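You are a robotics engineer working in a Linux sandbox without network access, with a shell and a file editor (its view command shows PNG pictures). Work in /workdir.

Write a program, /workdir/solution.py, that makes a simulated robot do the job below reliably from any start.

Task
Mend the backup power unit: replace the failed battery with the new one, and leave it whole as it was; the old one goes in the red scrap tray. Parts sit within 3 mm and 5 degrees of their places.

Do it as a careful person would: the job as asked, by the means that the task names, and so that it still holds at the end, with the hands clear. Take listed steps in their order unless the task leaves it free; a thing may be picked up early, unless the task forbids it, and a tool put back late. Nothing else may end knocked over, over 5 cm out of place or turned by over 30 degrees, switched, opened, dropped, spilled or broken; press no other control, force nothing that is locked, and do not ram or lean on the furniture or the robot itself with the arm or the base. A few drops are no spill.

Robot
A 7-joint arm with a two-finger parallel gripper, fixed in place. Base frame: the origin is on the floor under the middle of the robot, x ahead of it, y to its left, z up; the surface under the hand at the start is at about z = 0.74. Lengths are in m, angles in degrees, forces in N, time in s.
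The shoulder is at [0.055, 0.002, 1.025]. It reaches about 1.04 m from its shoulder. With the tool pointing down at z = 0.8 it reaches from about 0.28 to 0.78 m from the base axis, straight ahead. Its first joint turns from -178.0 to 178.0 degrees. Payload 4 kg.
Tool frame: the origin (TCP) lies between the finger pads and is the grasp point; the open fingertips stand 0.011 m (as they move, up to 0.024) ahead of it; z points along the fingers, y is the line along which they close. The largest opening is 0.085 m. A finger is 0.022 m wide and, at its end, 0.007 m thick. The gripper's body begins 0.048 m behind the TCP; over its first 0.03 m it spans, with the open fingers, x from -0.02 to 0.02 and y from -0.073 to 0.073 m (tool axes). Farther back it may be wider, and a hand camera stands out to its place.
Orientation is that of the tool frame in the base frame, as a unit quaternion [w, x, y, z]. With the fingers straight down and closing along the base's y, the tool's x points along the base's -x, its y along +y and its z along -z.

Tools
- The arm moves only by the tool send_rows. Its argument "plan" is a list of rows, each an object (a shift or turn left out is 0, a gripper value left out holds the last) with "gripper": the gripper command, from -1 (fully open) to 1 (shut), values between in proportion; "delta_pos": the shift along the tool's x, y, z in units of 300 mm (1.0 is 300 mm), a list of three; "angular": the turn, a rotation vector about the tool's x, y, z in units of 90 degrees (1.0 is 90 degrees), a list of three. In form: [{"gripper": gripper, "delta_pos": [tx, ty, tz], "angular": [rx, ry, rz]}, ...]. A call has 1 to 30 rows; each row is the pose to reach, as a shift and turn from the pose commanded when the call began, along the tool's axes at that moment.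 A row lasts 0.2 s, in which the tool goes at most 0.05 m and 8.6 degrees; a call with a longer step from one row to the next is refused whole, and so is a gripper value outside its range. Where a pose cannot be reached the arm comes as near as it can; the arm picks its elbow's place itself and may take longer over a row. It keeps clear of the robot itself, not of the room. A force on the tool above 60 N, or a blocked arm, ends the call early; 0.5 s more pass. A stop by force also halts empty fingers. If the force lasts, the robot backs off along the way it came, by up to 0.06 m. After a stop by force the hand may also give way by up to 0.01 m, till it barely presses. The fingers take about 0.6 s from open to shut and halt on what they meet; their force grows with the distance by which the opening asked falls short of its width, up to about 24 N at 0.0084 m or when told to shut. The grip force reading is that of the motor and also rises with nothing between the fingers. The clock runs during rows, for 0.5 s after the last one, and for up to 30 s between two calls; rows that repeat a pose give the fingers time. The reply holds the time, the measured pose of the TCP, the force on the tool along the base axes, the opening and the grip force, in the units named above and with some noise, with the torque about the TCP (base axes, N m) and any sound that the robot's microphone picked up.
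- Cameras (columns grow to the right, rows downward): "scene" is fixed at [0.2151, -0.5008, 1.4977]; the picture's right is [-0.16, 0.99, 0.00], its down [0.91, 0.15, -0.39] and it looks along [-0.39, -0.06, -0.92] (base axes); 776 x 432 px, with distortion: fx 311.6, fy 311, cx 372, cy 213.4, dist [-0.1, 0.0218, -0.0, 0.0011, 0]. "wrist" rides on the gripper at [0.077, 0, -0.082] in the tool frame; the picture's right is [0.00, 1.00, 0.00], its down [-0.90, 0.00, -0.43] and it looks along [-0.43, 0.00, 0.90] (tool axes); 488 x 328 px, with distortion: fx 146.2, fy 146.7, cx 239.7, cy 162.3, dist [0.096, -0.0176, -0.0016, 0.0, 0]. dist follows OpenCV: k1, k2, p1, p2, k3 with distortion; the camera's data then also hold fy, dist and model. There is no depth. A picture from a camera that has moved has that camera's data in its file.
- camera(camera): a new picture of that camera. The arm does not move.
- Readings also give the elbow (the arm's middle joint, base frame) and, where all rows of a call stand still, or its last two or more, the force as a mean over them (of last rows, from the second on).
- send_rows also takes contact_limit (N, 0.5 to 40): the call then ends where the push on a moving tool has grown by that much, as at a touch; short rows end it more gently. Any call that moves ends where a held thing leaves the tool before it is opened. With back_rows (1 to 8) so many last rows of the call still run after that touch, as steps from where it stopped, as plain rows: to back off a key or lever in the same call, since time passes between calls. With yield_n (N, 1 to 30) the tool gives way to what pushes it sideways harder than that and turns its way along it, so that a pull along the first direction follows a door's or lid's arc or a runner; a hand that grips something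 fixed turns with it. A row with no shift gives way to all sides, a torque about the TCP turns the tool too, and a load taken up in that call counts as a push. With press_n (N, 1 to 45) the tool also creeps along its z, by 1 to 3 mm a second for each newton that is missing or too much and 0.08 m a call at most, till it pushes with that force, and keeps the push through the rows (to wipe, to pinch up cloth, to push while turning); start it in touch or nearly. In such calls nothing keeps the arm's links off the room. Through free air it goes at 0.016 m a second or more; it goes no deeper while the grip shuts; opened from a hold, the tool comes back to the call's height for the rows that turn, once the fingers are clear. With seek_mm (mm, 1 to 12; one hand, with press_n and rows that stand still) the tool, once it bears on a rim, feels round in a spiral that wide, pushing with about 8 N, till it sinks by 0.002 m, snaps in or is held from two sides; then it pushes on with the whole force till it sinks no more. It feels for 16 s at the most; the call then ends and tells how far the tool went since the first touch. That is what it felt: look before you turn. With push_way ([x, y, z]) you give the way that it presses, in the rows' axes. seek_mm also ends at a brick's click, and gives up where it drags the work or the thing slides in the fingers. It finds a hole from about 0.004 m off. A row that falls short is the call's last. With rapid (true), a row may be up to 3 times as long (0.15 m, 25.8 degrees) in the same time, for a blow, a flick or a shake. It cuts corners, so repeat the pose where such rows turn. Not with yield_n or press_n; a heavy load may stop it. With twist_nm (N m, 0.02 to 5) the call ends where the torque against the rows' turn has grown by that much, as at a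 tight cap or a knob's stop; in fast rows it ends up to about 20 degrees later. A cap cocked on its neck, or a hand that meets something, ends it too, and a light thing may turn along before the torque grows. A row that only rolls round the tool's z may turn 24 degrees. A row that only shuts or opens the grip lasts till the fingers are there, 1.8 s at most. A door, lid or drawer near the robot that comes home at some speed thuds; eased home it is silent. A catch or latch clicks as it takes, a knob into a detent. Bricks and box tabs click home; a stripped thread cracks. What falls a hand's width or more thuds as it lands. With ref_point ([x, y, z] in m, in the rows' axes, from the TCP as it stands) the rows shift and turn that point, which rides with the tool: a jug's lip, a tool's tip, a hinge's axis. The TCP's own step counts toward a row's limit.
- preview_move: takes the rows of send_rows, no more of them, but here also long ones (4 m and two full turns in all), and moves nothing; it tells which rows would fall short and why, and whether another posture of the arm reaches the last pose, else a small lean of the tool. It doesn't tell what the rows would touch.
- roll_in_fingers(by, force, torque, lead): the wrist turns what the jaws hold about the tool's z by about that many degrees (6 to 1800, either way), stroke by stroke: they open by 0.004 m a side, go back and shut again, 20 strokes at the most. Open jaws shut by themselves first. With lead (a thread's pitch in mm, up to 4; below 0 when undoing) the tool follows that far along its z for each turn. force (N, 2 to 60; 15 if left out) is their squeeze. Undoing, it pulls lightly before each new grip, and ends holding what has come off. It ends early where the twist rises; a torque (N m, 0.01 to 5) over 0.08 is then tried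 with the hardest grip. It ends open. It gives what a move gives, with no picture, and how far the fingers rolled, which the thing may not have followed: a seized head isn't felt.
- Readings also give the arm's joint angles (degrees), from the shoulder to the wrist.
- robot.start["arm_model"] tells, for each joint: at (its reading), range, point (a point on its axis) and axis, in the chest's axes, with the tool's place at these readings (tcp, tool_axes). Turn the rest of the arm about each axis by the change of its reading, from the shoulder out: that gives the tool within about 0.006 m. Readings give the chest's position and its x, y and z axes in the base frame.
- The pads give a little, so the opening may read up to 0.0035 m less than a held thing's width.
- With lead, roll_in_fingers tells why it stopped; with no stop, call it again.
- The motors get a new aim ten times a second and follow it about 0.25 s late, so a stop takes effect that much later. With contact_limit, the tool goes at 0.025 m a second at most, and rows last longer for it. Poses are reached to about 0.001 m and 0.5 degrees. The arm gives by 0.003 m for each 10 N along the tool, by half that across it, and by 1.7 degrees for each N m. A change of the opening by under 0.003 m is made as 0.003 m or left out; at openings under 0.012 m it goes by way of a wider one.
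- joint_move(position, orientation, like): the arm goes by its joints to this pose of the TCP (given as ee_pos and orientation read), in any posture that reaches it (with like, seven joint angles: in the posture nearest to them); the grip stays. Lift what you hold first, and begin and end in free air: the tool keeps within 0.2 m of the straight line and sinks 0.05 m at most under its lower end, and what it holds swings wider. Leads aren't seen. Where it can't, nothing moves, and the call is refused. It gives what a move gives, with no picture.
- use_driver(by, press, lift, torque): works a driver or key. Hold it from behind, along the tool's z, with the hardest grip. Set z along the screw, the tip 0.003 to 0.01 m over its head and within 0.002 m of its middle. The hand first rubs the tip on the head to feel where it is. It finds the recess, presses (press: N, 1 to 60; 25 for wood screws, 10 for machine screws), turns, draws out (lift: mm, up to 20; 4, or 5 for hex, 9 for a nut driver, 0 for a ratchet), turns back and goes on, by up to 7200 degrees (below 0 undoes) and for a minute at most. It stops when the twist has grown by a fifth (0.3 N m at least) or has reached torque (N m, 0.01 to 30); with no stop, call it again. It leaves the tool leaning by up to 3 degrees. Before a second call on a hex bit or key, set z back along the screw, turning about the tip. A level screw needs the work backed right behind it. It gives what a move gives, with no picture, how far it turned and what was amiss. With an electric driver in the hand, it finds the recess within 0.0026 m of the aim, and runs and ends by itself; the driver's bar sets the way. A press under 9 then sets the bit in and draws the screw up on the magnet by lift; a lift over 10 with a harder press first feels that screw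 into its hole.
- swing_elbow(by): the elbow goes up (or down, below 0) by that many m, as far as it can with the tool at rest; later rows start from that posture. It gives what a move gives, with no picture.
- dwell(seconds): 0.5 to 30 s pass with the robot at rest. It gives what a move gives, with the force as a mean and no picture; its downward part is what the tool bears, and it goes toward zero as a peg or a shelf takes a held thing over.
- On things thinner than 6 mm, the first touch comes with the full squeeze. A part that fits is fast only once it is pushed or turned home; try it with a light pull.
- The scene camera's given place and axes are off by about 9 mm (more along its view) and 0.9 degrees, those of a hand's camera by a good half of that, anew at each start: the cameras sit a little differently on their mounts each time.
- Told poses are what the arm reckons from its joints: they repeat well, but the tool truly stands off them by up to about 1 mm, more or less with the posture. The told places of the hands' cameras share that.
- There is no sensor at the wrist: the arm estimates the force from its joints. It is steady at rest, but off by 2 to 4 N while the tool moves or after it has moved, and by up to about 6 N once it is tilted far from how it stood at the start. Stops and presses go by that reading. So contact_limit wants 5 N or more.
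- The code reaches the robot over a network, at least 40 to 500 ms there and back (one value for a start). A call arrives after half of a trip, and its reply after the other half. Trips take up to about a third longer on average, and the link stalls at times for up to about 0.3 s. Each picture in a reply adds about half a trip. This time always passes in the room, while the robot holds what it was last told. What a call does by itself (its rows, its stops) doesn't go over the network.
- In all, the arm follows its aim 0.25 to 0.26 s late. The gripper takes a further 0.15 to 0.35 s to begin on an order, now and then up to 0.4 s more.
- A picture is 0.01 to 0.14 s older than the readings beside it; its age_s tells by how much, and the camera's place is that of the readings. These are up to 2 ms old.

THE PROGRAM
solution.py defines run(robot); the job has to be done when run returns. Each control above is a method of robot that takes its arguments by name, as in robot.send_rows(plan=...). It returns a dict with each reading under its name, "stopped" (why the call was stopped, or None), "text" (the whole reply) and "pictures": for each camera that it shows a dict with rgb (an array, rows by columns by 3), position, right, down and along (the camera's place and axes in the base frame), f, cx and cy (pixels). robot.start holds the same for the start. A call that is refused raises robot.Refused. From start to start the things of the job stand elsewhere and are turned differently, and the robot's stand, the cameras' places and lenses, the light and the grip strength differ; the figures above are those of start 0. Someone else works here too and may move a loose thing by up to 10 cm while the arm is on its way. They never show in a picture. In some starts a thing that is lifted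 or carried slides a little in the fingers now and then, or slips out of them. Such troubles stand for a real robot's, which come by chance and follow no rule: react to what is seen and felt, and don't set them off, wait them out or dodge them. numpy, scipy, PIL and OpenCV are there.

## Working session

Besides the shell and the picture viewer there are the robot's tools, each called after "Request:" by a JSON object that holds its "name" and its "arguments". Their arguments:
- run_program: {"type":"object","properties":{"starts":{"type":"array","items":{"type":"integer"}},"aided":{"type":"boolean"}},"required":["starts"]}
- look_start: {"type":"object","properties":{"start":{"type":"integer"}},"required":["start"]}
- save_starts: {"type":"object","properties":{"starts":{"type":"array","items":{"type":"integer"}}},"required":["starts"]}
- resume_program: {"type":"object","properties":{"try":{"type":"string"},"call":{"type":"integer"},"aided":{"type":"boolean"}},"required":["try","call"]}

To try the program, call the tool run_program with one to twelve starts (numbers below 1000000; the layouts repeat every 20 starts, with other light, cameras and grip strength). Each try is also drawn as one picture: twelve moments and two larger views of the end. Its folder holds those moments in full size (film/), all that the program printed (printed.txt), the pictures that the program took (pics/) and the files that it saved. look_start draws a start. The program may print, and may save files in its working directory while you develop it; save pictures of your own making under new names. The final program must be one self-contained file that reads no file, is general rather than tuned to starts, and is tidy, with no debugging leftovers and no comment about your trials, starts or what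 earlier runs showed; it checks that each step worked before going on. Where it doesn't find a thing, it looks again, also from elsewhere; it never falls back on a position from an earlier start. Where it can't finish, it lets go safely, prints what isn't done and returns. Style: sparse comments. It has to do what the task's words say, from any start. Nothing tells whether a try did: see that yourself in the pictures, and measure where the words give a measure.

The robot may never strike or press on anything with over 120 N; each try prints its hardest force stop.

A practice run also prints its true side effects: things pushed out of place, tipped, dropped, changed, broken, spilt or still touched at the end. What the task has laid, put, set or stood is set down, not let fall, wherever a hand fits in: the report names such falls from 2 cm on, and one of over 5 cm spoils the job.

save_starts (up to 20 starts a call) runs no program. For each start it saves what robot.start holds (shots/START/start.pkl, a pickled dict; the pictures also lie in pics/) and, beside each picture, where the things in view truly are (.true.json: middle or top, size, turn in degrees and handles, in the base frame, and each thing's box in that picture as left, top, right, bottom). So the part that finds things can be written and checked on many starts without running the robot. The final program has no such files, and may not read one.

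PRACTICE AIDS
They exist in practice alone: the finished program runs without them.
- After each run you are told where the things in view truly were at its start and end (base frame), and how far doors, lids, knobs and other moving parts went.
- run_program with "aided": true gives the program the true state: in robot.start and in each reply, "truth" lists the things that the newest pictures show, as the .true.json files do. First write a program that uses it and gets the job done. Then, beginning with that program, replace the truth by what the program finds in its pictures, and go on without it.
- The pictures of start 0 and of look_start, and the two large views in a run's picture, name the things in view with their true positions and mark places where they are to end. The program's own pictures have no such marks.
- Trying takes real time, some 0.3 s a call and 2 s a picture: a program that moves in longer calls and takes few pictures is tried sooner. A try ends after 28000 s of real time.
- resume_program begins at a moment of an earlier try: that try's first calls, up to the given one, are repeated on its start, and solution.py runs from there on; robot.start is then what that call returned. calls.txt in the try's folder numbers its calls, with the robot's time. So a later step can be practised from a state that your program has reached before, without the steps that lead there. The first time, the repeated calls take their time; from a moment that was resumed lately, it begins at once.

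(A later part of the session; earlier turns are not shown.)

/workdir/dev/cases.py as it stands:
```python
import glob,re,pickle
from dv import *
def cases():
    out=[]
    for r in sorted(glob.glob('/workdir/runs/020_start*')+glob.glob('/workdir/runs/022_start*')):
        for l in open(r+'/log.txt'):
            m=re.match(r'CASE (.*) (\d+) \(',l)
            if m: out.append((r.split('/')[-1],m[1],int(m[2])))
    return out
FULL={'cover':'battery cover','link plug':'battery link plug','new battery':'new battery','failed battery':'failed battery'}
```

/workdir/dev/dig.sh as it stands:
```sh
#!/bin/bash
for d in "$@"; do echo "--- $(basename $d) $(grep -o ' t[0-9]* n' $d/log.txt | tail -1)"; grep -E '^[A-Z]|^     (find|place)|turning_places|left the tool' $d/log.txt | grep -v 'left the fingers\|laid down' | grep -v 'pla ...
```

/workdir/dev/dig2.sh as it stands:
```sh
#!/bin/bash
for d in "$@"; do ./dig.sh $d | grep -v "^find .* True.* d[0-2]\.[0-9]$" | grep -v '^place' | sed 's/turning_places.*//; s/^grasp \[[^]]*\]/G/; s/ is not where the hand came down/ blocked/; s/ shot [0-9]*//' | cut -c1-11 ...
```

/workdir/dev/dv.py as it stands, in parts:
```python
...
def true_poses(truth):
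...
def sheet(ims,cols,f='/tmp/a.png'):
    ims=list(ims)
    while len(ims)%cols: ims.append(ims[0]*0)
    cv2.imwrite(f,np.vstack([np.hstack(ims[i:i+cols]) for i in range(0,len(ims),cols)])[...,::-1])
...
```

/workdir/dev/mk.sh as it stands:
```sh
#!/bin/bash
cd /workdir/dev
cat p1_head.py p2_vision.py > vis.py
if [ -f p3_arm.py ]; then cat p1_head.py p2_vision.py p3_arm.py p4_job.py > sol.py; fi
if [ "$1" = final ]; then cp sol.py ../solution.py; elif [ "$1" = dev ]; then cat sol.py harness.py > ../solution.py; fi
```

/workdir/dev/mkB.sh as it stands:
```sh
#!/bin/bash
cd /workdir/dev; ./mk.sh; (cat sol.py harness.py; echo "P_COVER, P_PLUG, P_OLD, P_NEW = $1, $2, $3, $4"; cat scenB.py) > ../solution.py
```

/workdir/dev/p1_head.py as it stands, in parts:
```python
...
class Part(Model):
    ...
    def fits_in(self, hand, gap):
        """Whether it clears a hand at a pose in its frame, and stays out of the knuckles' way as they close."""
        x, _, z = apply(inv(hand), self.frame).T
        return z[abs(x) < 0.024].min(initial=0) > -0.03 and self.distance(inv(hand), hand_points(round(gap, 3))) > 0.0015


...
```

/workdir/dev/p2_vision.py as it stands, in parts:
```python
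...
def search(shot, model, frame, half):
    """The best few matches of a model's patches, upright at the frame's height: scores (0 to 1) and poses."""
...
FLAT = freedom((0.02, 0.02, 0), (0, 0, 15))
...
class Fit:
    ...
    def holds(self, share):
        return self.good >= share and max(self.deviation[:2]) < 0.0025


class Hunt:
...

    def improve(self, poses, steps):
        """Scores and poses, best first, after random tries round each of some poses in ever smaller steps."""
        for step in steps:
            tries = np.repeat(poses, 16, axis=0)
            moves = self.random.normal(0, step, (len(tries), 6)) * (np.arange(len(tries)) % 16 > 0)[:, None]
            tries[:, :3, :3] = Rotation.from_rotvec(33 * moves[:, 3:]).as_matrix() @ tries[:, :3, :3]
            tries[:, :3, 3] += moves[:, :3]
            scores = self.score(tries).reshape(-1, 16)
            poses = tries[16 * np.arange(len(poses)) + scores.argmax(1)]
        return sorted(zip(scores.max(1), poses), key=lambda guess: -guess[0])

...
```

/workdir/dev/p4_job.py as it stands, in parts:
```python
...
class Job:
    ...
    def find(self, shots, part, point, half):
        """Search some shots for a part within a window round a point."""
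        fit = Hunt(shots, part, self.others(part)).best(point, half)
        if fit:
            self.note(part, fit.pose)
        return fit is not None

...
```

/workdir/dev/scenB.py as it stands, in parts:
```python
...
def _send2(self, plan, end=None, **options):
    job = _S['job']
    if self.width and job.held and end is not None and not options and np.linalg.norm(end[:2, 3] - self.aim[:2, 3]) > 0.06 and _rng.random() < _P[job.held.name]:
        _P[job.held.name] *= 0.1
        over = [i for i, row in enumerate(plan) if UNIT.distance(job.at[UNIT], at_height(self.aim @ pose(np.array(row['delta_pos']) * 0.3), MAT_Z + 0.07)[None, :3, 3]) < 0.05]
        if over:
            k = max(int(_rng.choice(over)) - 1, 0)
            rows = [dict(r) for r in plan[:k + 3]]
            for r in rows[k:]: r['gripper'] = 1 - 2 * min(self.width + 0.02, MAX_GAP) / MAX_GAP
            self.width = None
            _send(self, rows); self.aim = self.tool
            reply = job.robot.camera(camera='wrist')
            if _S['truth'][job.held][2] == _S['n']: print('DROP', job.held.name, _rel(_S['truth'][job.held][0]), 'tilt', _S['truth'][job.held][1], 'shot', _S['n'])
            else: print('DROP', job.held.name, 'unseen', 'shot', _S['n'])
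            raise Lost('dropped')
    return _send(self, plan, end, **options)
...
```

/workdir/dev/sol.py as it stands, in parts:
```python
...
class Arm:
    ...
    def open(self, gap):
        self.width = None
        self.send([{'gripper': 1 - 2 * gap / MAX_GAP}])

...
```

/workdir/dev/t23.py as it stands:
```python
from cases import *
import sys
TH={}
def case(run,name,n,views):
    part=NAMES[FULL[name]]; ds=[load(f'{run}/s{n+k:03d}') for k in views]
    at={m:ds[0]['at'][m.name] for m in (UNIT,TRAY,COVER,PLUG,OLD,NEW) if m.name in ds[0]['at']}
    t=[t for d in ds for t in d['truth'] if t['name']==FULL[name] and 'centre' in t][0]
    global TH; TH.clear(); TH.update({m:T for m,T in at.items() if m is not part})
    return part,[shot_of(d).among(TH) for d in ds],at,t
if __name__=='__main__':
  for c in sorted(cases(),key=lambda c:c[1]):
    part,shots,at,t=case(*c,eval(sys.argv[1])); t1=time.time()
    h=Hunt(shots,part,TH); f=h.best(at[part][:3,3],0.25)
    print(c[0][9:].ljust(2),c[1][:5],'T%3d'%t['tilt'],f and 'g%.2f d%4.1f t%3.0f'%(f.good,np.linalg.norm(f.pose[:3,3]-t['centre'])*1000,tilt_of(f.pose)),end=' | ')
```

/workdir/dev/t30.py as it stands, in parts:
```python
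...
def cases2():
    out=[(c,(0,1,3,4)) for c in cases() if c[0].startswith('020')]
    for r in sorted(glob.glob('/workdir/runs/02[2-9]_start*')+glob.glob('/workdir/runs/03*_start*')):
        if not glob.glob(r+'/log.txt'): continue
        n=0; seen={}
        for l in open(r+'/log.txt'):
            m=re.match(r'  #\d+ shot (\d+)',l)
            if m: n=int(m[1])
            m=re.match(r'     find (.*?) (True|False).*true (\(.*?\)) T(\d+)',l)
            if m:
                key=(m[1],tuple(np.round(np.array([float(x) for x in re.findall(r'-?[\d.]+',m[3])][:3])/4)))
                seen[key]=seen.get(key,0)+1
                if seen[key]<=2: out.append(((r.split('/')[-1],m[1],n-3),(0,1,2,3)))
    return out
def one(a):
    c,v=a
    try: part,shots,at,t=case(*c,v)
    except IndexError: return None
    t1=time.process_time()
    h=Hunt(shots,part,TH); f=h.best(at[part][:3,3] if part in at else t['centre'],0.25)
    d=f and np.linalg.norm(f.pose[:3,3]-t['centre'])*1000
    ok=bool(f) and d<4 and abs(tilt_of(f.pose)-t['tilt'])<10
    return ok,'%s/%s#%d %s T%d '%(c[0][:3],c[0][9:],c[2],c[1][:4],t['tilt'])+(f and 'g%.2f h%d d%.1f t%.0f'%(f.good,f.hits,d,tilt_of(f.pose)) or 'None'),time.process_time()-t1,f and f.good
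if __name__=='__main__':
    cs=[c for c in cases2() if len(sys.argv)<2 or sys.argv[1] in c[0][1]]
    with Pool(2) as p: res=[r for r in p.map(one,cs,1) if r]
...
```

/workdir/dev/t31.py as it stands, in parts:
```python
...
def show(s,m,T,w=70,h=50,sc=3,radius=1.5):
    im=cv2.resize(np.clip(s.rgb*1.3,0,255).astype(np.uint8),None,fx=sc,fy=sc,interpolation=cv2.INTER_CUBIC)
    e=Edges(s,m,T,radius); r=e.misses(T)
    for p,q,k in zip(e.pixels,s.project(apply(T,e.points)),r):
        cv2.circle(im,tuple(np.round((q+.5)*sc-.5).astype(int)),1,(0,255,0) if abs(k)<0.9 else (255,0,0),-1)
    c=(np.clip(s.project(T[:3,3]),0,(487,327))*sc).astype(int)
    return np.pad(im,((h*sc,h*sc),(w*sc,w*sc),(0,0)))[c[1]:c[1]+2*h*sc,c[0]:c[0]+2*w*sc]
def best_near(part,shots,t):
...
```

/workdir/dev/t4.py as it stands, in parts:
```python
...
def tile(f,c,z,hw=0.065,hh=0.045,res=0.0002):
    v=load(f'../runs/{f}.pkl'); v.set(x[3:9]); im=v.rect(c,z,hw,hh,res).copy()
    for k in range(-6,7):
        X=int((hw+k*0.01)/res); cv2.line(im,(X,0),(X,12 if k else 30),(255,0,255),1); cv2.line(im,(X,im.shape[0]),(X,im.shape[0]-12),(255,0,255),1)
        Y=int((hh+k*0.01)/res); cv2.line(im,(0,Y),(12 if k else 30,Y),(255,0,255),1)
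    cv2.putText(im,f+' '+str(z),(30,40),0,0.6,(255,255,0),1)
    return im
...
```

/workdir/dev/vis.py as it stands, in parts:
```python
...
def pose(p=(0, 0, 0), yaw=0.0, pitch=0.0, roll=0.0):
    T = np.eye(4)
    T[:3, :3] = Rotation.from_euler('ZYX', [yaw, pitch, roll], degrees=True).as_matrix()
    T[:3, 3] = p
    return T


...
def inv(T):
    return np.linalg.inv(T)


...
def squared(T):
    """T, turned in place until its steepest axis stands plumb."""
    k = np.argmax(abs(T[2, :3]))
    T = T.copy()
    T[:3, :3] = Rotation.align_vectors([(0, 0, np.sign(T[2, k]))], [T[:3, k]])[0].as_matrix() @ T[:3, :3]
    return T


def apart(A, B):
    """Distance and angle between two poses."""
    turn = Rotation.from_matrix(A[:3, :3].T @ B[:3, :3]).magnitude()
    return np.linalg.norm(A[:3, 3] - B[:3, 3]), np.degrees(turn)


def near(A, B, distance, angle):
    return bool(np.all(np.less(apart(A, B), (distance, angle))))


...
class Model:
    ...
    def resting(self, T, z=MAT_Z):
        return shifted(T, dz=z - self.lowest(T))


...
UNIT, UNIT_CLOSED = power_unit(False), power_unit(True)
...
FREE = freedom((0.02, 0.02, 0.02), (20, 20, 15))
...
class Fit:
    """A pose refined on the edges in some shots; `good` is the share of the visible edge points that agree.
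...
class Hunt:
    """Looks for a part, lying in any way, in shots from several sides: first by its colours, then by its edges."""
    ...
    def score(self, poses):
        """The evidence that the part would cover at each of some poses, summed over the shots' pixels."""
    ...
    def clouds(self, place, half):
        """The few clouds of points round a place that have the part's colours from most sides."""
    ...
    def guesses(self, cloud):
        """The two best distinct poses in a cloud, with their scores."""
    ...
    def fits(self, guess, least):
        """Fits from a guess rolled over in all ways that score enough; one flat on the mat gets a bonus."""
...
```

Request:
{"name": "run_program", "arguments": {"starts": [0,1,2,3,13,14], "aided": true}}

```text
start 0: the program ran to its end; ended at 245 s after 136 calls; force stops 0; side effects: none; picture: runs/029_start0/film.png
truly, at the start (base frame, m): new battery middle [-0.012, -0.455, 0.772], turned 95.0 degrees; battery cover middle [0.099, -0.535, 0.83], turned -180.0 degrees; red scrap tray top [0.352, -0.535, 0.75], turned 0.0 degrees
truly, at the end (base frame, m): battery cover middle [0.099, -0.535, 0.83], turned -180.0 degrees; failed battery middle [0.352, -0.534, 0.776], turned -180.0 degrees; red scrap tray top [0.352, -0.535, 0.75], turned 0.0 degrees; backup power unit middle [0.137, -0.535, 0.784], turned -180.0 degrees; green job board middle [0.12, -0.495, 0.743], turned 180.0 degrees; red scrap tray middle [0.352, -0.535, 0.758], turned -180.0 degrees; backup power leaflet middle [0.183, -0.848, 0.873], turned 173.0 degrees
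The battery is replaced and the unit is whole again.

start 1: the program ran to its end; ended at 172 s after 113 calls; force stops 0; side effects: none; picture: runs/029_start1/film.png
truly, at the start (base frame, m): new battery middle [0.056, -0.552, 0.772], turned 106.0 degrees; battery cover middle [0.249, -0.535, 0.83], turned -180.0 degrees; red scrap tray top [0.502, -0.535, 0.75], turned 0.0 degrees; backup power unit middle [0.288, -0.535, 0.784], turned -180.0 degrees; green job board middle [0.27, -0.495, 0.743], turned -180.0 degrees
truly, at the end (base frame, m): battery cover middle [0.249, -0.535, 0.83], turned -180.0 degrees; failed battery middle [0.502, -0.536, 0.776], turned -180.0 degrees; backup power unit middle [0.288, -0.535, 0.784], turned -180.0 degrees; green job board middle [0.27, -0.495, 0.743], turned -180.0 degrees; red scrap tray middle [0.502, -0.535, 0.758], turned -180.0 degrees; backup power leaflet middle [0.367, -0.825, 0.873], turned 165.0 degrees
The battery is replaced and the unit is whole again.

start 2: the program ran to its end; ended at 187 s after 115 calls; force stops 0; side effects: none; picture: runs/029_start2/film.png
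truly, at the start (base frame, m): new battery middle [0.243, -0.381, 0.772], turned 25.0 degrees; battery cover middle [0.448, -0.308, 0.83], turned -135.0 degrees; red scrap tray top [0.627, -0.129, 0.75], turned 45.0 degrees; red scrap tray middle [0.627, -0.129, 0.758], turned -135.0 degrees
truly, at the end (base frame, m): battery cover middle [0.448, -0.308, 0.83], turned -135.0 degrees; failed battery middle [0.627, -0.129, 0.776], turned -135.0 degrees; red scrap tray top [0.627, -0.129, 0.75], turned 45.0 degrees; backup power unit middle [0.476, -0.281, 0.784], turned -135.0 degrees; green job board middle [0.435, -0.265, 0.743], turned -135.0 degrees; backup power leaflet middle [0.692, -0.414, 0.873], turned -139.0 degrees; red scrap tray middle [0.627, -0.129, 0.758], turned -135.0 degrees
The battery is replaced and the unit is whole again.

start 3: the program ran to its end; ended at 565 s after 287 calls; force stops 0; side effects: none; picture: runs/029_start3/film.png
truly, at the start (base frame, m): new battery middle [0.291, -0.332, 0.772], turned -75.0 degrees; battery cover middle [0.413, -0.273, 0.83], turned -135.0 degrees; red scrap tray top [0.592, -0.094, 0.75], turned 45.0 degrees; backup power unit middle [0.44, -0.246, 0.784], turned -135.0 degrees; green job board middle [0.399, -0.23, 0.743], turned -135.0 degrees; red scrap tray middle [0.592, -0.094, 0.758], turned -135.0 degrees; backup power leaflet middle [0.721, -0.409, 0.873], turned -124.0 degrees
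truly, at the end (base frame, m): battery cover middle [0.413, -0.273, 0.83], turned -135.0 degrees; failed battery middle [0.592, -0.094, 0.776], turned -135.0 degrees; red scrap tray top [0.592, -0.094, 0.75], turned 45.0 degrees; backup power unit middle [0.44, -0.246, 0.784], turned -135.0 degrees; green job board middle [0.4, -0.23, 0.743], turned -135.0 degrees; red scrap tray middle [0.592, -0.094, 0.758], turned -135.0 degrees; backup power leaflet middle [0.721, -0.409, 0.873], turned -124.0 degrees
The battery is replaced and the unit is whole again.

start 13: the program ran to its end; ended at 322 s after 177 calls; force stops 0; side effects: none; picture: runs/029_start13/film.png
truly, at the start (base frame, m): new battery middle [0.377, -0.493, 0.772], turned 91.0 degrees; battery cover middle [0.448, -0.379, 0.83], turned -135.0 degrees; red scrap tray top [0.627, -0.2, 0.75], turned 45.0 degrees; red scrap tray middle [0.627, -0.2, 0.758], turned -135.0 degrees; backup power unit middle [0.475, -0.352, 0.784], turned -135.0 degrees; green job board middle [0.435, -0.336, 0.743], turned -135.0 degrees
truly, at the end (base frame, m): battery cover middle [0.448, -0.379, 0.83], turned -135.0 degrees; backup power unit middle [0.476, -0.352, 0.784], turned -135.0 degrees; green job board middle [0.435, -0.336, 0.743], turned -135.0 degrees; backup power leaflet middle [0.608, -0.588, 0.873], turned -139.0 degrees; red scrap tray middle [0.627, -0.2, 0.758], turned -135.0 degrees
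The battery is replaced and the unit is whole again.

start 14: the program ran to its end; ended at 203 s after 125 calls; force stops 0; side effects: none; picture: runs/029_start14/film.png
truly, at the start (base frame, m): new battery middle [0.375, -0.424, 0.772], turned -56.0 degrees; battery cover middle [0.59, -0.308, 0.83], turned -135.0 degrees; red scrap tray top [0.769, -0.13, 0.75], turned 45.0 degrees
truly, at the end (base frame, m): battery cover middle [0.59, -0.308, 0.83], turned -135.0 degrees; failed battery middle [0.769, -0.129, 0.776], turned -135.0 degrees; red scrap tray top [0.769, -0.13, 0.75], turned 45.0 degrees; backup power unit middle [0.617, -0.281, 0.784], turned -135.0 degrees; green job board middle [0.576, -0.265, 0.743], turned -135.0 degrees; backup power leaflet middle [0.838, -0.478, 0.873], turned -131.0 degrees; red scrap tray middle [0.769, -0.13, 0.758], turned -135.0 degrees
The battery is replaced and the unit is whole again.
```

```bash
cd /workdir/dev; N=22 ./dig2.sh ../runs/029_*; grep -B8 -A2 "plug is not where the hand" ../runs/028_start11/log.txt | cut -c1-170; grep -B6 "fingers missed" ../runs/028_start10/log.txt | cut -c1-140
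```

```text
--- 029_start0  t245 n|DROP failed from [253.   1.  61.] to (251 3 30 y-0 t0) tilt 0|The is replaced and the unit is whole again.|
--- 029_start1  t172 n|The is replaced and the unit is whole again.|
--- 029_start13  t322 n|DROP failed from [228.  -5. 124.] to (235 -2 30 y1 t0) tilt 0|DROP failed from [254.   1.  46.] to (256 1 30 y-0 t0) tilt 0|DROP new from [-57. -17. 124.] to (-56 -14 102 y-58 t0) tilt 0|The is replaced and the unit is whole again.|
--- 029_start14  t203 n|DROP new from [  0.  -0. 119.] to (1 -0 32 y0 t0) tilt 0|The is replaced and the unit is whole again.|
--- 029_start2  t187 n|The is replaced and the unit is whole again.|
--- 029_start3  t565 n|DROP plug from [ 42.  24. 110.] to (42 29 75 y-86 t0) tilt 10|DROP failed from [-1. -0. 49.] to (-2 0 32 y0 t0) tilt 0|DROP new from [-0. -0. 50.] to (-1 -0 32 y0 t0) tilt 0|#123 t230 n7  (-0 -0 93 y0 t-0) F [-1.6, 0.7, -1.6] gap 0 0 j3 -9 j7 76  stopped in row 7: the held thing left|#140 t272 n4  (-0 -1 152 y0 t-0) F [-2.2, -0.1, -0.2] gap 0.0324 0 j3 -12 j7 76  stopped in row 4: the held th|DROP new from [-0.  0. 51.] to (-0 1 32 y-0 t0) tilt 0|TA: the plug blocked.|G (296 121 19 y-3 t-35) w74/85 c0 |DROP plug from [331. 165.  42.] to (329 162 11 y-0 t0) tilt 0|#258 t509 n12  (-132 -22 134 y-0 t-0) F [-1.0, 0.2, -0.6] gap 0 31 j3 -13 j7 91 thud stopped in row 7: the hel|The is replaced and the unit is whole again.|
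== pick link plug
     grasp [ 0.    0.   23.26] (-148.4 64.1 34.8 y-90.0 t0.0) w22/34 c0.0 home_place 0.9s
  #176 t444 n14  (-148.0 64.4 123.0 y-89.8 t-0.2) F [-0.3, 0.0, -0.2] gap 0.0345 0.0 j3 -19 j7 -6  
  #177 shot 55 [ 0.29 -0.37 -0.05] [-0.07 -0.07  0.08]
     track link plug True good 0.92/28 dev 0.48 (-148.4 63.9 11.5 y-89.9 t0.0) err(0.4 0.2 0.5 y-0.2 T0)
  #178 t449 n19 cont=12 (-148.1 63.8 34.5 y-89.7 t-0.2) F [-1.2, -3.4, 0.1] gap 0.0345 0.0 j3 -16 j7 -10  
  #179 shot 56 [ 0.04 -0.6  -0.14] [-0.06 -0.06  0.  ]
     track link plug False good 0.00/0 dev 20.00 (-148.4 63.9 11.5 y-89.9 t0.0) err(-28.6 65.2 0.5 y4.8 T0) !!!
Trying again: the link plug is not where the hand came down.
== locate link plug
  #180 t451 n4  (-147.7 63.7 122.9 y-89.7 t-0.2) F [-1.0, -2.7, -0.9] gap 0.0345 0.1 j3 -19 j7 -6  
  #56 t107 n23  (248.4 4.4 165.2 y-44.9 t-0.2) F [0.9, 0.2, 0.8] gap 0.0665 0.1 j3 -40 j7 6  
  #57 t110 n15  (289.2 3.4 143.8 y57.6 t-0.2) F [0.6, -1.3, -0.4] gap 0.0665 0.1 j3 -56 j7 102  
  #58 t114 n17 cont=12 (288.9 3.4 66.8 y57.6 t-0.2) F [0.1, 0.6, 0.4] gap 0.0665 0.1 j3 -55 j7 99  
  #59 t116 n1  (289.2 3.5 67.1 y57.8 t-0.3) F [-0.1, 0.7, -0.3] gap 0.0571 38.7 j3 -55 j7 99  
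  #60 t117 n2  (289.2 3.5 67.1 y57.7 t-0.3) F [-0.1, 0.4, -0.2] gap 0.0571 39.1 j3 -55 j7 98  
  #61 t118 n1  (289.2 3.5 67.2 y57.7 t-0.3) F [0.0, 0.4, -0.1] gap 0.066 0.0 j3 -55 j7 98  
Trying again: the fingers missed the failed battery.
```

```bash
cd /workdir/dev; sed -i 's/min(initial=0) > -0.03 /min(initial=0) > -0.029 /' p1_head.py; ./mkB.sh 0 0 1 0.9; sed -i 's/k = max(int(_rng.choice(over)) - 1, 0)/k = 0 if job.held is OLD else max(len(plan) - int(_rng.integers(3, 6)), 0)/' ../solution.py
```

```text
(no output)
```

Request:
{"name": "run_program", "arguments": {"starts": [9,10,4,15], "aided": true}}

```text
start 9: the program ran to its end; ended at 543 s after 221 calls; force stops 0; side effects: none; picture: runs/030_start9/film.png
truly, at the start (base frame, m): new battery middle [0.247, -0.417, 0.772], turned 77.0 degrees; battery cover middle [0.448, -0.308, 0.83], turned -135.0 degrees; red scrap tray top [0.627, -0.13, 0.75], turned 45.0 degrees; red scrap tray middle [0.627, -0.13, 0.758], turned -135.0 degrees; backup power unit middle [0.475, -0.281, 0.784], turned -135.0 degrees; green job board middle [0.435, -0.265, 0.743], turned -135.0 degrees
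truly, at the end (base frame, m): new battery middle [0.426, -0.31, 0.813], turned 177.0 degrees; battery link plug middle [0.362, -0.432, 0.757], turned -135.0 degrees; battery cover middle [0.346, -0.234, 0.76], turned -135.0 degrees; failed battery middle [0.627, -0.13, 0.776], turned -135.0 degrees; red scrap tray top [0.627, -0.13, 0.75], turned 45.0 degrees; backup power unit middle [0.475, -0.281, 0.784], turned -135.0 degrees; green job board middle [0.435, -0.265, 0.743], turned -135.0 degrees; red scrap tray middle [0.627, -0.13, 0.758], turned -135.0 degrees; backup power leaflet middle [0.648, -0.498, 0.873], turned -141.0 degrees
Stopped: the new battery is nowhere to be seen. Not done: put the new

start 10: the program ran to its end; ended at 340 s after 176 calls; force stops 0; side effects: none; picture: runs/030_start10/film.png
truly, at the start (base frame, m): new battery middle [0.341, -0.513, 0.772], turned 97.0 degrees; battery cover middle [0.484, -0.414, 0.83], turned -135.0 degrees; red scrap tray top [0.663, -0.236, 0.75], turned 45.0 degrees; green job board middle [0.47, -0.371, 0.743], turned -135.0 degrees; backup power unit middle [0.511, -0.387, 0.784], turned -135.0 degrees
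truly, at the end (base frame, m): battery cover middle [0.484, -0.415, 0.83], turned -135.0 degrees; failed battery middle [0.661, -0.235, 0.776], turned -135.0 degrees; red scrap tray top [0.663, -0.236, 0.75], turned 45.0 degrees; backup power unit middle [0.511, -0.387, 0.784], turned -135.0 degrees; green job board middle [0.47, -0.371, 0.743], turned -135.0 degrees; backup power leaflet middle [0.74, -0.507, 0.873], turned -134.0 degrees; red scrap tray middle [0.663, -0.236, 0.758], turned -135.0 degrees
The battery is replaced and the unit is whole again.

start 4: the program ran to its end; ended at 358 s after 134 calls; force stops 0; side effects: none; picture: runs/030_start4/film.png
truly, at the start (base frame, m): new battery middle [0.046, -0.684, 0.772], turned 12.0 degrees; battery cover middle [0.249, -0.635, 0.83], turned -180.0 degrees; red scrap tray top [0.502, -0.635, 0.75], turned 0.0 degrees; green job board middle [0.27, -0.595, 0.743], turned -180.0 degrees; backup power unit middle [0.288, -0.635, 0.784], turned -180.0 degrees
truly, at the end (base frame, m): new battery middle [0.046, -0.684, 0.772], turned 12.0 degrees; battery link plug middle [0.222, -0.491, 0.757], turned -180.0 degrees; battery cover middle [0.371, -0.501, 0.76], turned -180.0 degrees; failed battery middle [0.248, -0.634, 0.778], turned 180.0 degrees; red scrap tray top [0.502, -0.635, 0.75], turned 0.0 degrees; backup power unit middle [0.288, -0.635, 0.784], turned -180.0 degrees; red scrap tray middle [0.502, -0.635, 0.758], turned 180.0 degrees; green job board middle [0.27, -0.595, 0.743], turned -180.0 degrees; backup power leaflet middle [0.273, -0.916, 0.873], turned 168.0 degrees
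Stopped: the failed battery is nowhere to be seen. Not done: put the f

start 15: the program ran to its end; ended at 1050 s after 338 calls; force stops 0; side effects: none; picture: runs/030_start15/film.png
truly, at the start (base frame, m): new battery middle [0.378, -0.525, 0.772], turned -17.0 degrees; battery cover middle [0.484, -0.344, 0.83], turned -135.0 degrees; red scrap tray top [0.663, -0.165, 0.75], turned 45.0 degrees; red scrap tray middle [0.663, -0.165, 0.758], turned -135.0 degrees; backup power unit middle [0.511, -0.317, 0.784], turned -135.0 degrees
truly, at the end (base frame, m): new battery middle [0.417, -0.437, 0.767], turned 137.0 degrees; battery link plug middle [0.404, -0.22, 0.757], turned -135.0 degrees; battery cover middle [0.198, -0.484, 0.76], turned -135.0 degrees; failed battery middle [0.661, -0.165, 0.776], turned 45.0 degrees; red scrap tray top [0.663, -0.165, 0.75], turned 45.0 degrees; backup power unit middle [0.511, -0.317, 0.784], turned -135.0 degrees; green job board middle [0.47, -0.301, 0.743], turned -135.0 degrees; red scrap tray middle [0.663, -0.165, 0.758], turned -135.0 degrees; backup power leaflet middle [0.806, -0.46, 0.873], turned -141.0 degrees
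Stopped: the new battery could not be put in its place. Not done: put
```

```bash
cd /workdir/dev; N=16 ./dig2.sh ../runs/030_*; grep -n "DROP" ../runs/030_*/log.txt | cut -c1-120
```

```text
--- 030_start10  t340 n|DROP failed (3 2 58 y0 t0) tilt 54|G (35 2 91 y0 t-1) w67/81 c0 |G (298 154 75 y2 t-45) w43/57 c0 |The is replaced and the unit is whole again.|
--- 030_start15  t1050 n|DROP failed (-6 0 57 y-0 t0) tilt 59|G (35 1 81 y-4 t-35) w67/73 c15 |TA: the failed blocked.|G (34 1 81 y175 t-35) w67/73 c12 |G (214 165 58 y0 t-55) w43/57 c1 |DROP new (-113 -18 21 y-88 t0) tilt 90|G (-113 -15 30 y-88 t-15) w52/58 c31 |TA: the new blocked.|G (-113 0 30 y-87 t-5) w52/58 c31 |TA: the new blocked.|G (-113 -0 44 y-87 t-5) w52/58 c30 |TA: the new blocked.|G (-113 1 30 y-88 t0) w52/58 c30 |TA: the new blocked.|G (-112 -12 43 y-87 t-15) w52/58 c33 |
--- 030_start4  t358 n|#44 t86 n7  (-8 0 98 y-0 t-19) F [-0.4, -1.1, -1.1] gap 0 22 [-98  62 -41  56  18  65  71]  stopped in row 7: |find failed False 7.5s  (-0 0 66 y-0 t0) t0 true (-0 0 32 y-0 t0) T0 d34 !!!|find failed False 10.6s  (-0 0 66 y-0 t0) t0 true (-0 0 32 y-0 t0) T0 d34 !!!|find failed False 10.0s  (-0 0 32 y-0 t0) t0 true (-0 0 32 y-0 t0) T0 d0.4|find failed True 8.5s good 0.64/12 (-8 -16 58 y-174 t-5) t174 true (-0 0 32 y-0 t0) T0 d32 !!!|find failed False 7.3s  (-8 -16 58 y-174 t-5) t174 true (-0 0 32 y-0 t0) T0 d32 !!!|find failed False 8.7s  (-8 -16 58 y-174 t-5) t174 true (-0 0 32 y-0 t0) T0 d32 !!!|find failed False 7.7s  (-8 -16 58 y-174 t-5) t174 true (-0 0 32 y-0 t0) T0 d32 !!!|find failed False 7.5s  (-1 0 31 y-0 t0) t0 true (-0 0 32 y-0 t0) T0 d0.5|find failed False 9.7s  (-1 0 31 y-0 t0) t0 true (-0 0 32 y-0 t0) T0 d0.5|Stopped: the failed is nowhere to be seen. Not done: put the failed battery in the tray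; put the new battery i|
--- 030_start9  t543 n|DROP failed (-6 2 56 y-0 t0) tilt 54|G (28 2 85 y-179 t-0) w67/73 c3 |G (114 107 76 y-57 t-35) w43/57 c1 |DROP new (-17 14 67 y-48 t0) tilt 67|find new False 10.3s  (-0 -0 123 y0 t0) t0 true (-17 14 67 y-48 t0) T67 d61 !!!|find new False 11.0s  (-0 -0 123 y0 t0) t0 true (-17 14 67 y-48 t0) T67 d61 !!!|find new False 6.3s  (-0 -0 123 y0 t0) t0 true (-17 14 67 y-48 t0) T67 d61 !!!|find new False 13.4s  (-0 -0 123 y0 t0) t0 true (-17 14 67 y-48 t0) T67 d61 !!!|find new False 11.1s  (-16 14 66 y-22 t67) t67 true (-17 14 67 y-48 t0) T67 d1.1|find new False 10.9s  (-16 14 66 y-22 t67) t67 true (-17 14 67 y-48 t0) T67 d1.1|find new False 11.9s  (-16 14 66 y-22 t67) t67 true (-17 14 67 y-48 t0) T67 d1.1|find new False 10.7s  (-16 15 67 y-24 t69) t69 true (-17 14 67 y-48 t0) T67 d1.0|Stopped: the new is nowhere to be seen. Not done: put the new battery in; put the plug back; put the cover bac|
../runs/030_start10/log.txt:74:DROP failed battery (3.9 2.2 58.0 y0.4 t0.0) tilt 54 shot 16
../runs/030_start15/log.txt:82:DROP failed battery (-6.4 0.5 57.0 y-0.2 t0.0) tilt 59 shot 17
../runs/030_start15/log.txt:228:DROP new battery (-113.2 -18.1 21.0 y-88.2 t0.0) tilt 90 shot 43
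../runs/030_start9/log.txt:86:DROP failed battery (-6.0 2.2 56.0 y-0.0 t0.0) tilt 54 shot 19
../runs/030_start9/log.txt:208:DROP new battery (-17.3 14.9 67.0 y-48.0 t0.0) tilt 67 shot 41
```

```bash
cd /workdir/dev; grep -E "find|shot|left the" ../runs/030_start4/log.txt | awk '/shot/{n=$3} /find/{print n,$4,$5,$6,$7,$8,$9,$10,$11,$12,$13}' | head -8; grep -B7 "left the tool" ../runs/030_start4/log.txt | cut -c1-150; cat > t37.py <<'E'
from t23 import *
from t31 import best_near, show
def diag(c,ims=None):
    part,shots,at,t=case(*c,(0,1,2,3))
    h=Hunt(shots,part,TH); f=best_near(part,shots,t) if t['tilt']>5 else Fit(shots,part,true_poses([t])[part.name],FREE)
    print(c,'TRUE good %.2f hits %.0f dev %.1f sc %.0f'%(f.good,f.hits,max(f.deviation[:2])*1000,h.score(f.pose[None])[0]))
    for cloud in h.clouds(at[part][:3,3],0.25):
        for sc,G in h.guesses(cloud):
            print('  guess %.0f d%.1f a%.0f'%(sc,np.linalg.norm(G[:3,3]-t['centre'])*1000,apart(G,f.pose)[1]),end=': ')
            if sc>50:
              for b,F in sorted(h.fits(G,0.6*sc),key=lambda o:-o[1].good)[:2]:
                print('g%.2f h%.0f d%.1f sc%.0f'%(F.good,F.hits,np.linalg.norm(F.pose[:3,3]-t['centre'])*1000,h.score(F.pose[None])[0]),end=' | ')
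    print()
    if ims is not None: ims+=[show(s,part,f.pose,w=70,h=55,sc=2) for s in shots]
if __name__=='__main__':
    ims=[]
    for c in eval(sys.argv[1]): diag(c,ims)
    sheet(ims,4)
E
grep -E "find|shot" ../runs/030_start9/log.txt | awk '/shot/{n=$3} /find new/{print n,$4}' | head -4
```

```text
18 False 7.5s (-0.2 0.6 66.1 y-0.1 t0.1) t0 true (-0.7
22 False 10.6s (-0.2 0.6 66.1 y-0.1 t0.1) t0 true (-0.7
26 True 10.2s good 1.00/99 dev 0.41 (-0.9 0.4 32.4 y-0.0
30 False 10.0s (-0.9 0.4 32.4 y-0.0 t0.2) t0 true (-0.7
34 True 8.5s good 0.64/12 dev 2.09 (-8.7 -16.9 58.4 y-174.2
38 False 7.3s (-8.7 -16.9 58.4 y-174.2 t-5.8) t174 true (-0.7
42 False 8.7s (-8.7 -16.9 58.4 y-174.2 t-5.8) t174 true (-0.7
46 False 7.7s (-8.7 -16.9 58.4 y-174.2 t-5.8) t174 true (-0.7
  #39 shot 13 [ 2.42  0.26 -0.  ] [ 0.1   0.03 -0.08]
     track power unit True good 0.99/102 dev 0.19 [248.7 -634.5 y0.03] err(-0.7 0.5 0.0 y0.0 T0)
  #40 t77 n2  (-7.6 -0.1 123.0 y-0.0 t-19.7) F [-1.5, -0.3, 0.5] gap 0.0528 0.0 [-98  60 -40  54  16  68  71]  
  #41 t81 n13 cont=12 (-8.1 0.1 64.8 y0.1 t-20.0) F [-0.6, -1.5, 1.4] gap 0.0528 0.0 [-99  65 -40  58  18  61  72]  
  #42 shot 14 [ 2.42 -0.24  0.48] [-0.03 -0.02  0.03]
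     track failed battery True good 1.00/33 dev 0.14 (-0.4 0.0 32.0 y-0.0 t0.0) err(0.3 0.5 0.0 y0.0 T0)
  #43 t84 n1  (-8.3 0.0 64.8 y0.1 t-20.0) F [-1.7, -1.0, 1.5] gap 0.0429 42.1 [-99  65 -40  58  18  61  72]  
  #44 t86 n7  (-8.0 0.6 98.9 y-0.0 t-19.9) F [-0.4, -1.1, -1.1] gap 0.0 22.2 [-98  62 -41  56  18  65  71]  stopped in row 7: the held thing left the 
45 False
49 False
53 False
57 False
```

```bash
cd /workdir/dev; export OMP_NUM_THREADS=1; python3 t37.py "[('030_start4','failed battery',15),('030_start4','failed battery',27),('030_start9','new battery',42),('030_start9','new battery',46)]"
```

```text
('030_start4', 'failed battery', 15) TRUE good 1.00 hits 134 dev 0.5 sc 1523
  guess 1831 d27.2 a180: g0.46 h76 d27.1 sc896 | g0.45 h76 d27.1 sc944 |   guess 1701 d17.5 a170: g1.00 h134 d0.2 sc1522 | g0.54 h107 d4.2 sc813 |   guess -413 d148.4 a131:   guess -939 d166.0 a91:   guess -23 d114.0 a94:   guess -208 d135.3 a95: 
('030_start4', 'failed battery', 27) TRUE good 1.00 hits 134 dev 0.5 sc 1522
  guess 1858 d11.4 a81: g0.53 h108 d6.2 sc1385 | g0.53 h104 d4.2 sc723 |   guess 1615 d28.2 a107: g0.45 h76 d27.3 sc922 | g0.42 h75 d27.8 sc725 |   guess -452 d146.9 a112:   guess -1102 d192.9 a84:   guess -47 d118.1 a101:   guess -228 d142.1 a92: 
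('030_start9', 'new battery', 42) TRUE good 0.52 hits 63 dev 0.3 sc 900
  guess 1155 d6.4 a8: g0.52 h63 d1.2 sc900 | g0.52 h63 d1.2 sc900 |   guess 643 d15.9 a142: g0.27 h28 d3.9 sc816 | g0.23 h43 d21.3 sc652 |   guess 569 d11.6 a167: g0.52 h63 d1.2 sc900 | g0.52 h63 d1.2 sc897 |   guess 481 d9.0 a176: g0.52 h63 d1.2 sc900 | g0.31 h32 d3.0 sc856 |   guess -38 d73.5 a50:   guess -309 d154.0 a165:   guess -56 d70.5 a158:   guess -135 d76.9 a180: 
('030_start9', 'new battery', 46) TRUE good 0.52 hits 63 dev 0.3 sc 926
  guess 1123 d7.7 a179: g0.52 h62 d1.4 sc927 | g0.51 h62 d1.4 sc927 |   guess 927 d6.9 a159: g0.51 h62 d1.4 sc929 | g0.29 h32 d5.2 sc783 |   guess -282 d163.8 a164:   guess -295 d125.5 a78:   guess 1077 d3.7 a15: g0.52 h63 d1.4 sc926 | g0.52 h62 d1.4 sc927 |   guess 614 d9.8 a118: g0.21 h18 d17.9 sc450 | g0.20 h20 d20.6 sc680 |   guess 120 d77.6 a81: g0.11 h4 d84.1 sc-1011 | g0.11 h6 d82.4 sc-941 |   guess 19 d63.8 a173: 
```

View /tmp/a.png

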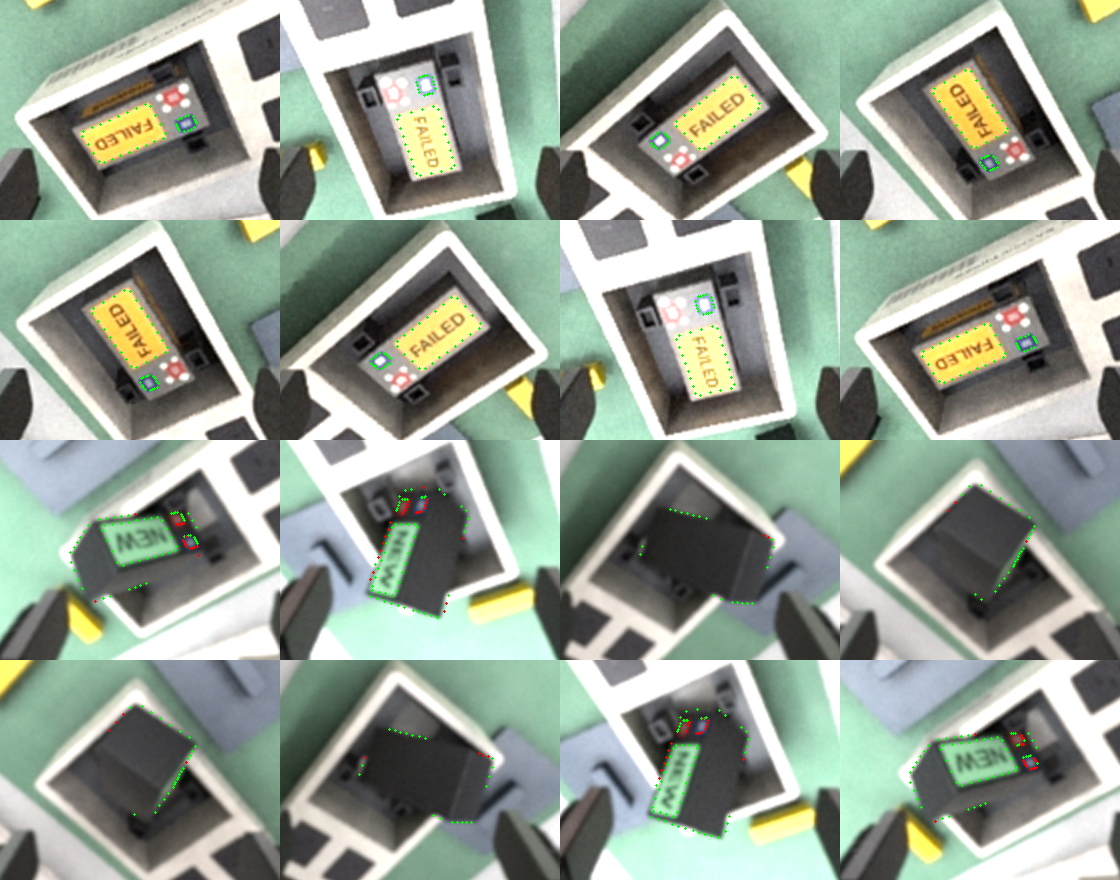

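```bash
cd /workdir/dev; python3 - <<'E'
s=open('p2_vision.py').read()
a=s.index('    def improve(self, poses, steps):')
s=s[:a]+'''    def improve(self, poses, steps, tilting=1):
        """Scores and poses, best first, after random tries round each of some poses in ever smaller steps."""
        for step in steps:
            tries = np.repeat(poses, 16, axis=0)
            moves = self.random.normal(0, step, (len(tries), 6)) * (1, 1, 1, 33 * tilting, 33 * tilting, 33)
            moves[::16] = 0
            tries[:, :3, :3] = Rotation.from_rotvec(moves[:, 3:]).as_matrix() @ tries[:, :3, :3]
            tries[:, :3, 3] += moves[:, :3]
            scores = self.score(tries).reshape(-1, 16)
            poses = tries[16 * np.arange(len(poses)) + scores.argmax(1)]
        return sorted(zip(scores.max(1), poses), key=lambda guess: -guess[0])

    def guesses(self, cloud, tilting):
        """The two best distinct poses in a cloud, upright or free to tilt, with their scores."""
        poses = np.tile(np.eye(4), (3000 if tilting else 1000, 1, 1))
        poses[:, :3, :3] = Rotation.from_quat(self.random.normal(0, (tilting, tilting, 1, 1), (len(poses), 4))).as_matrix()
        poses[:, :3, 3] = self.random.normal(self.random.choice(cloud, len(poses)), 0.005)
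        poses = poses[np.argsort(-self.score(poses))[:len(poses) // 75]]
        best, *others = self.improve(poses, (0.007, 0.006, 0.004, 0.003, 0.0025, 0.002, 0.0015, 0.001), tilting)
        return [best] + [(score, T) for score, T in others
                         if apart(T, best[1])[0] > 0.02 or abs(T[:3, 0] @ best[1][:3, 0]) < 0.9][:1]

    def rolled(self, guess):
        """Scores and poses of a guess turned over in all ways."""
        body = pose(self.part.boxes[0, 0])
        poses = [guess @ body @ pose(yaw=yaw, roll=roll) @ inv(body)
                 for yaw in ((0,) if self.part.symmetric else (0, 180)) for roll in range(0, 360, 45)]
        return self.improve(np.array(poses), (0.004, 0.003, 0.003, 0.002, 0.0015, 0.001))

    def best(self, place, half, likely):
        """The fit round a place that best agrees in edges and colours, or None; some likely poses are tried too."""
        clouds = list(self.clouds(place, half))
        upright, tilted = ([guess for cloud in clouds for guess in self.guesses(cloud, tilting)] for tilting in (0, 1))
        enough = max([50] + [0.25 * score for score, _ in tilted])
        starts = [*likely, *(T for score, T in upright if score > enough)]
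        starts += [T for score, guess in tilted if score > enough for kept, T in self.rolled(guess) if kept > 0.6 * score]
        options = []
        for start in starts:
            fit = Fit(self.shots, self.part, start, FREE)
            flat = self.part.resting(squared(fit.pose))
            options += [(0, fit), (0.1, Fit(self.shots, self.part, flat, FLAT))] if near(fit.pose, flat, 0.012, 25) else [(0, fit)]
        options = [(bonus + fit.good + 0.04 * fit.pose[2, 2], fit) for bonus, fit in options if fit.holds(0.5) and fit.hits > 25]
        if options:
            merits, fits = zip(*options)
            scores, hits = self.score(np.array([fit.pose for fit in fits])), np.array([fit.hits for fit in fits])
            best = np.argmax(merits + scores / max(*scores, enough) + 0.2 * hits / hits.max())
            return fits[best] if scores[best] > enough else None

'''
open('p2_vision.py','w').write(s)
s=open('p4_job.py').read()
s=s.replace(".best(point, half)",".best(point, half, [self.at[UNIT] @ part.home])")
open('p4_job.py','w').write(s)
s=open('t30.py').read()
s=s.replace("t['centre'],0.25)","t['centre'],0.25,[] if 'nolikely' in sys.argv else [at[UNIT]@part.home])").replace("len(sys.argv)<2 or sys.argv[1] in c[0][1]","len(sys.argv)<2 or re.search(sys.argv[1],c[0][0]+c[0][1])").replace("seen[key]<=2","seen[key]<=(4 if r.split('/')[-1] in ('030_start4','030_start9') else 1 if '024' in r else 2)")
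open('t30.py','w').write(s)
E
./mk.sh; export OMP_NUM_THREADS=1 OPENBLAS_NUM_THREADS=1; time python3 t30.py "^0(24|28|29|30)" nolikely
```

```text
62 / 65 time 12.0
BAD 024/8#28 fail T90 None | 024/8#53 fail T90 None | 030/9#54 new  T67 None
LOW 024/10#17 fail T55 g0.68 h104 d1.5 t54 | 024/10#66 fail T122 g0.71 h78 d1.5 t122 | 024/9#72 fail T53 g0.65 h120 d1.3 t53 | 028/10#17 fail T90 g0.61 h32 d3.5 t90 | 028/10#21 fail T90 g0.50 h36 d3.9 t90 | 030/9#26 fail T90 g0.61 h32 d1.4 t90 | 030/9#42 new  T67 g0.52 h63 d1.2 t67 | 030/9#46 new  T67 g0.52 h63 d1.4 t67 | 030/9#50 new  T67 g0.59 h51 d1.9 t66
real	6m46.510s
user	12m42.408s
sys	0m29.344s
```

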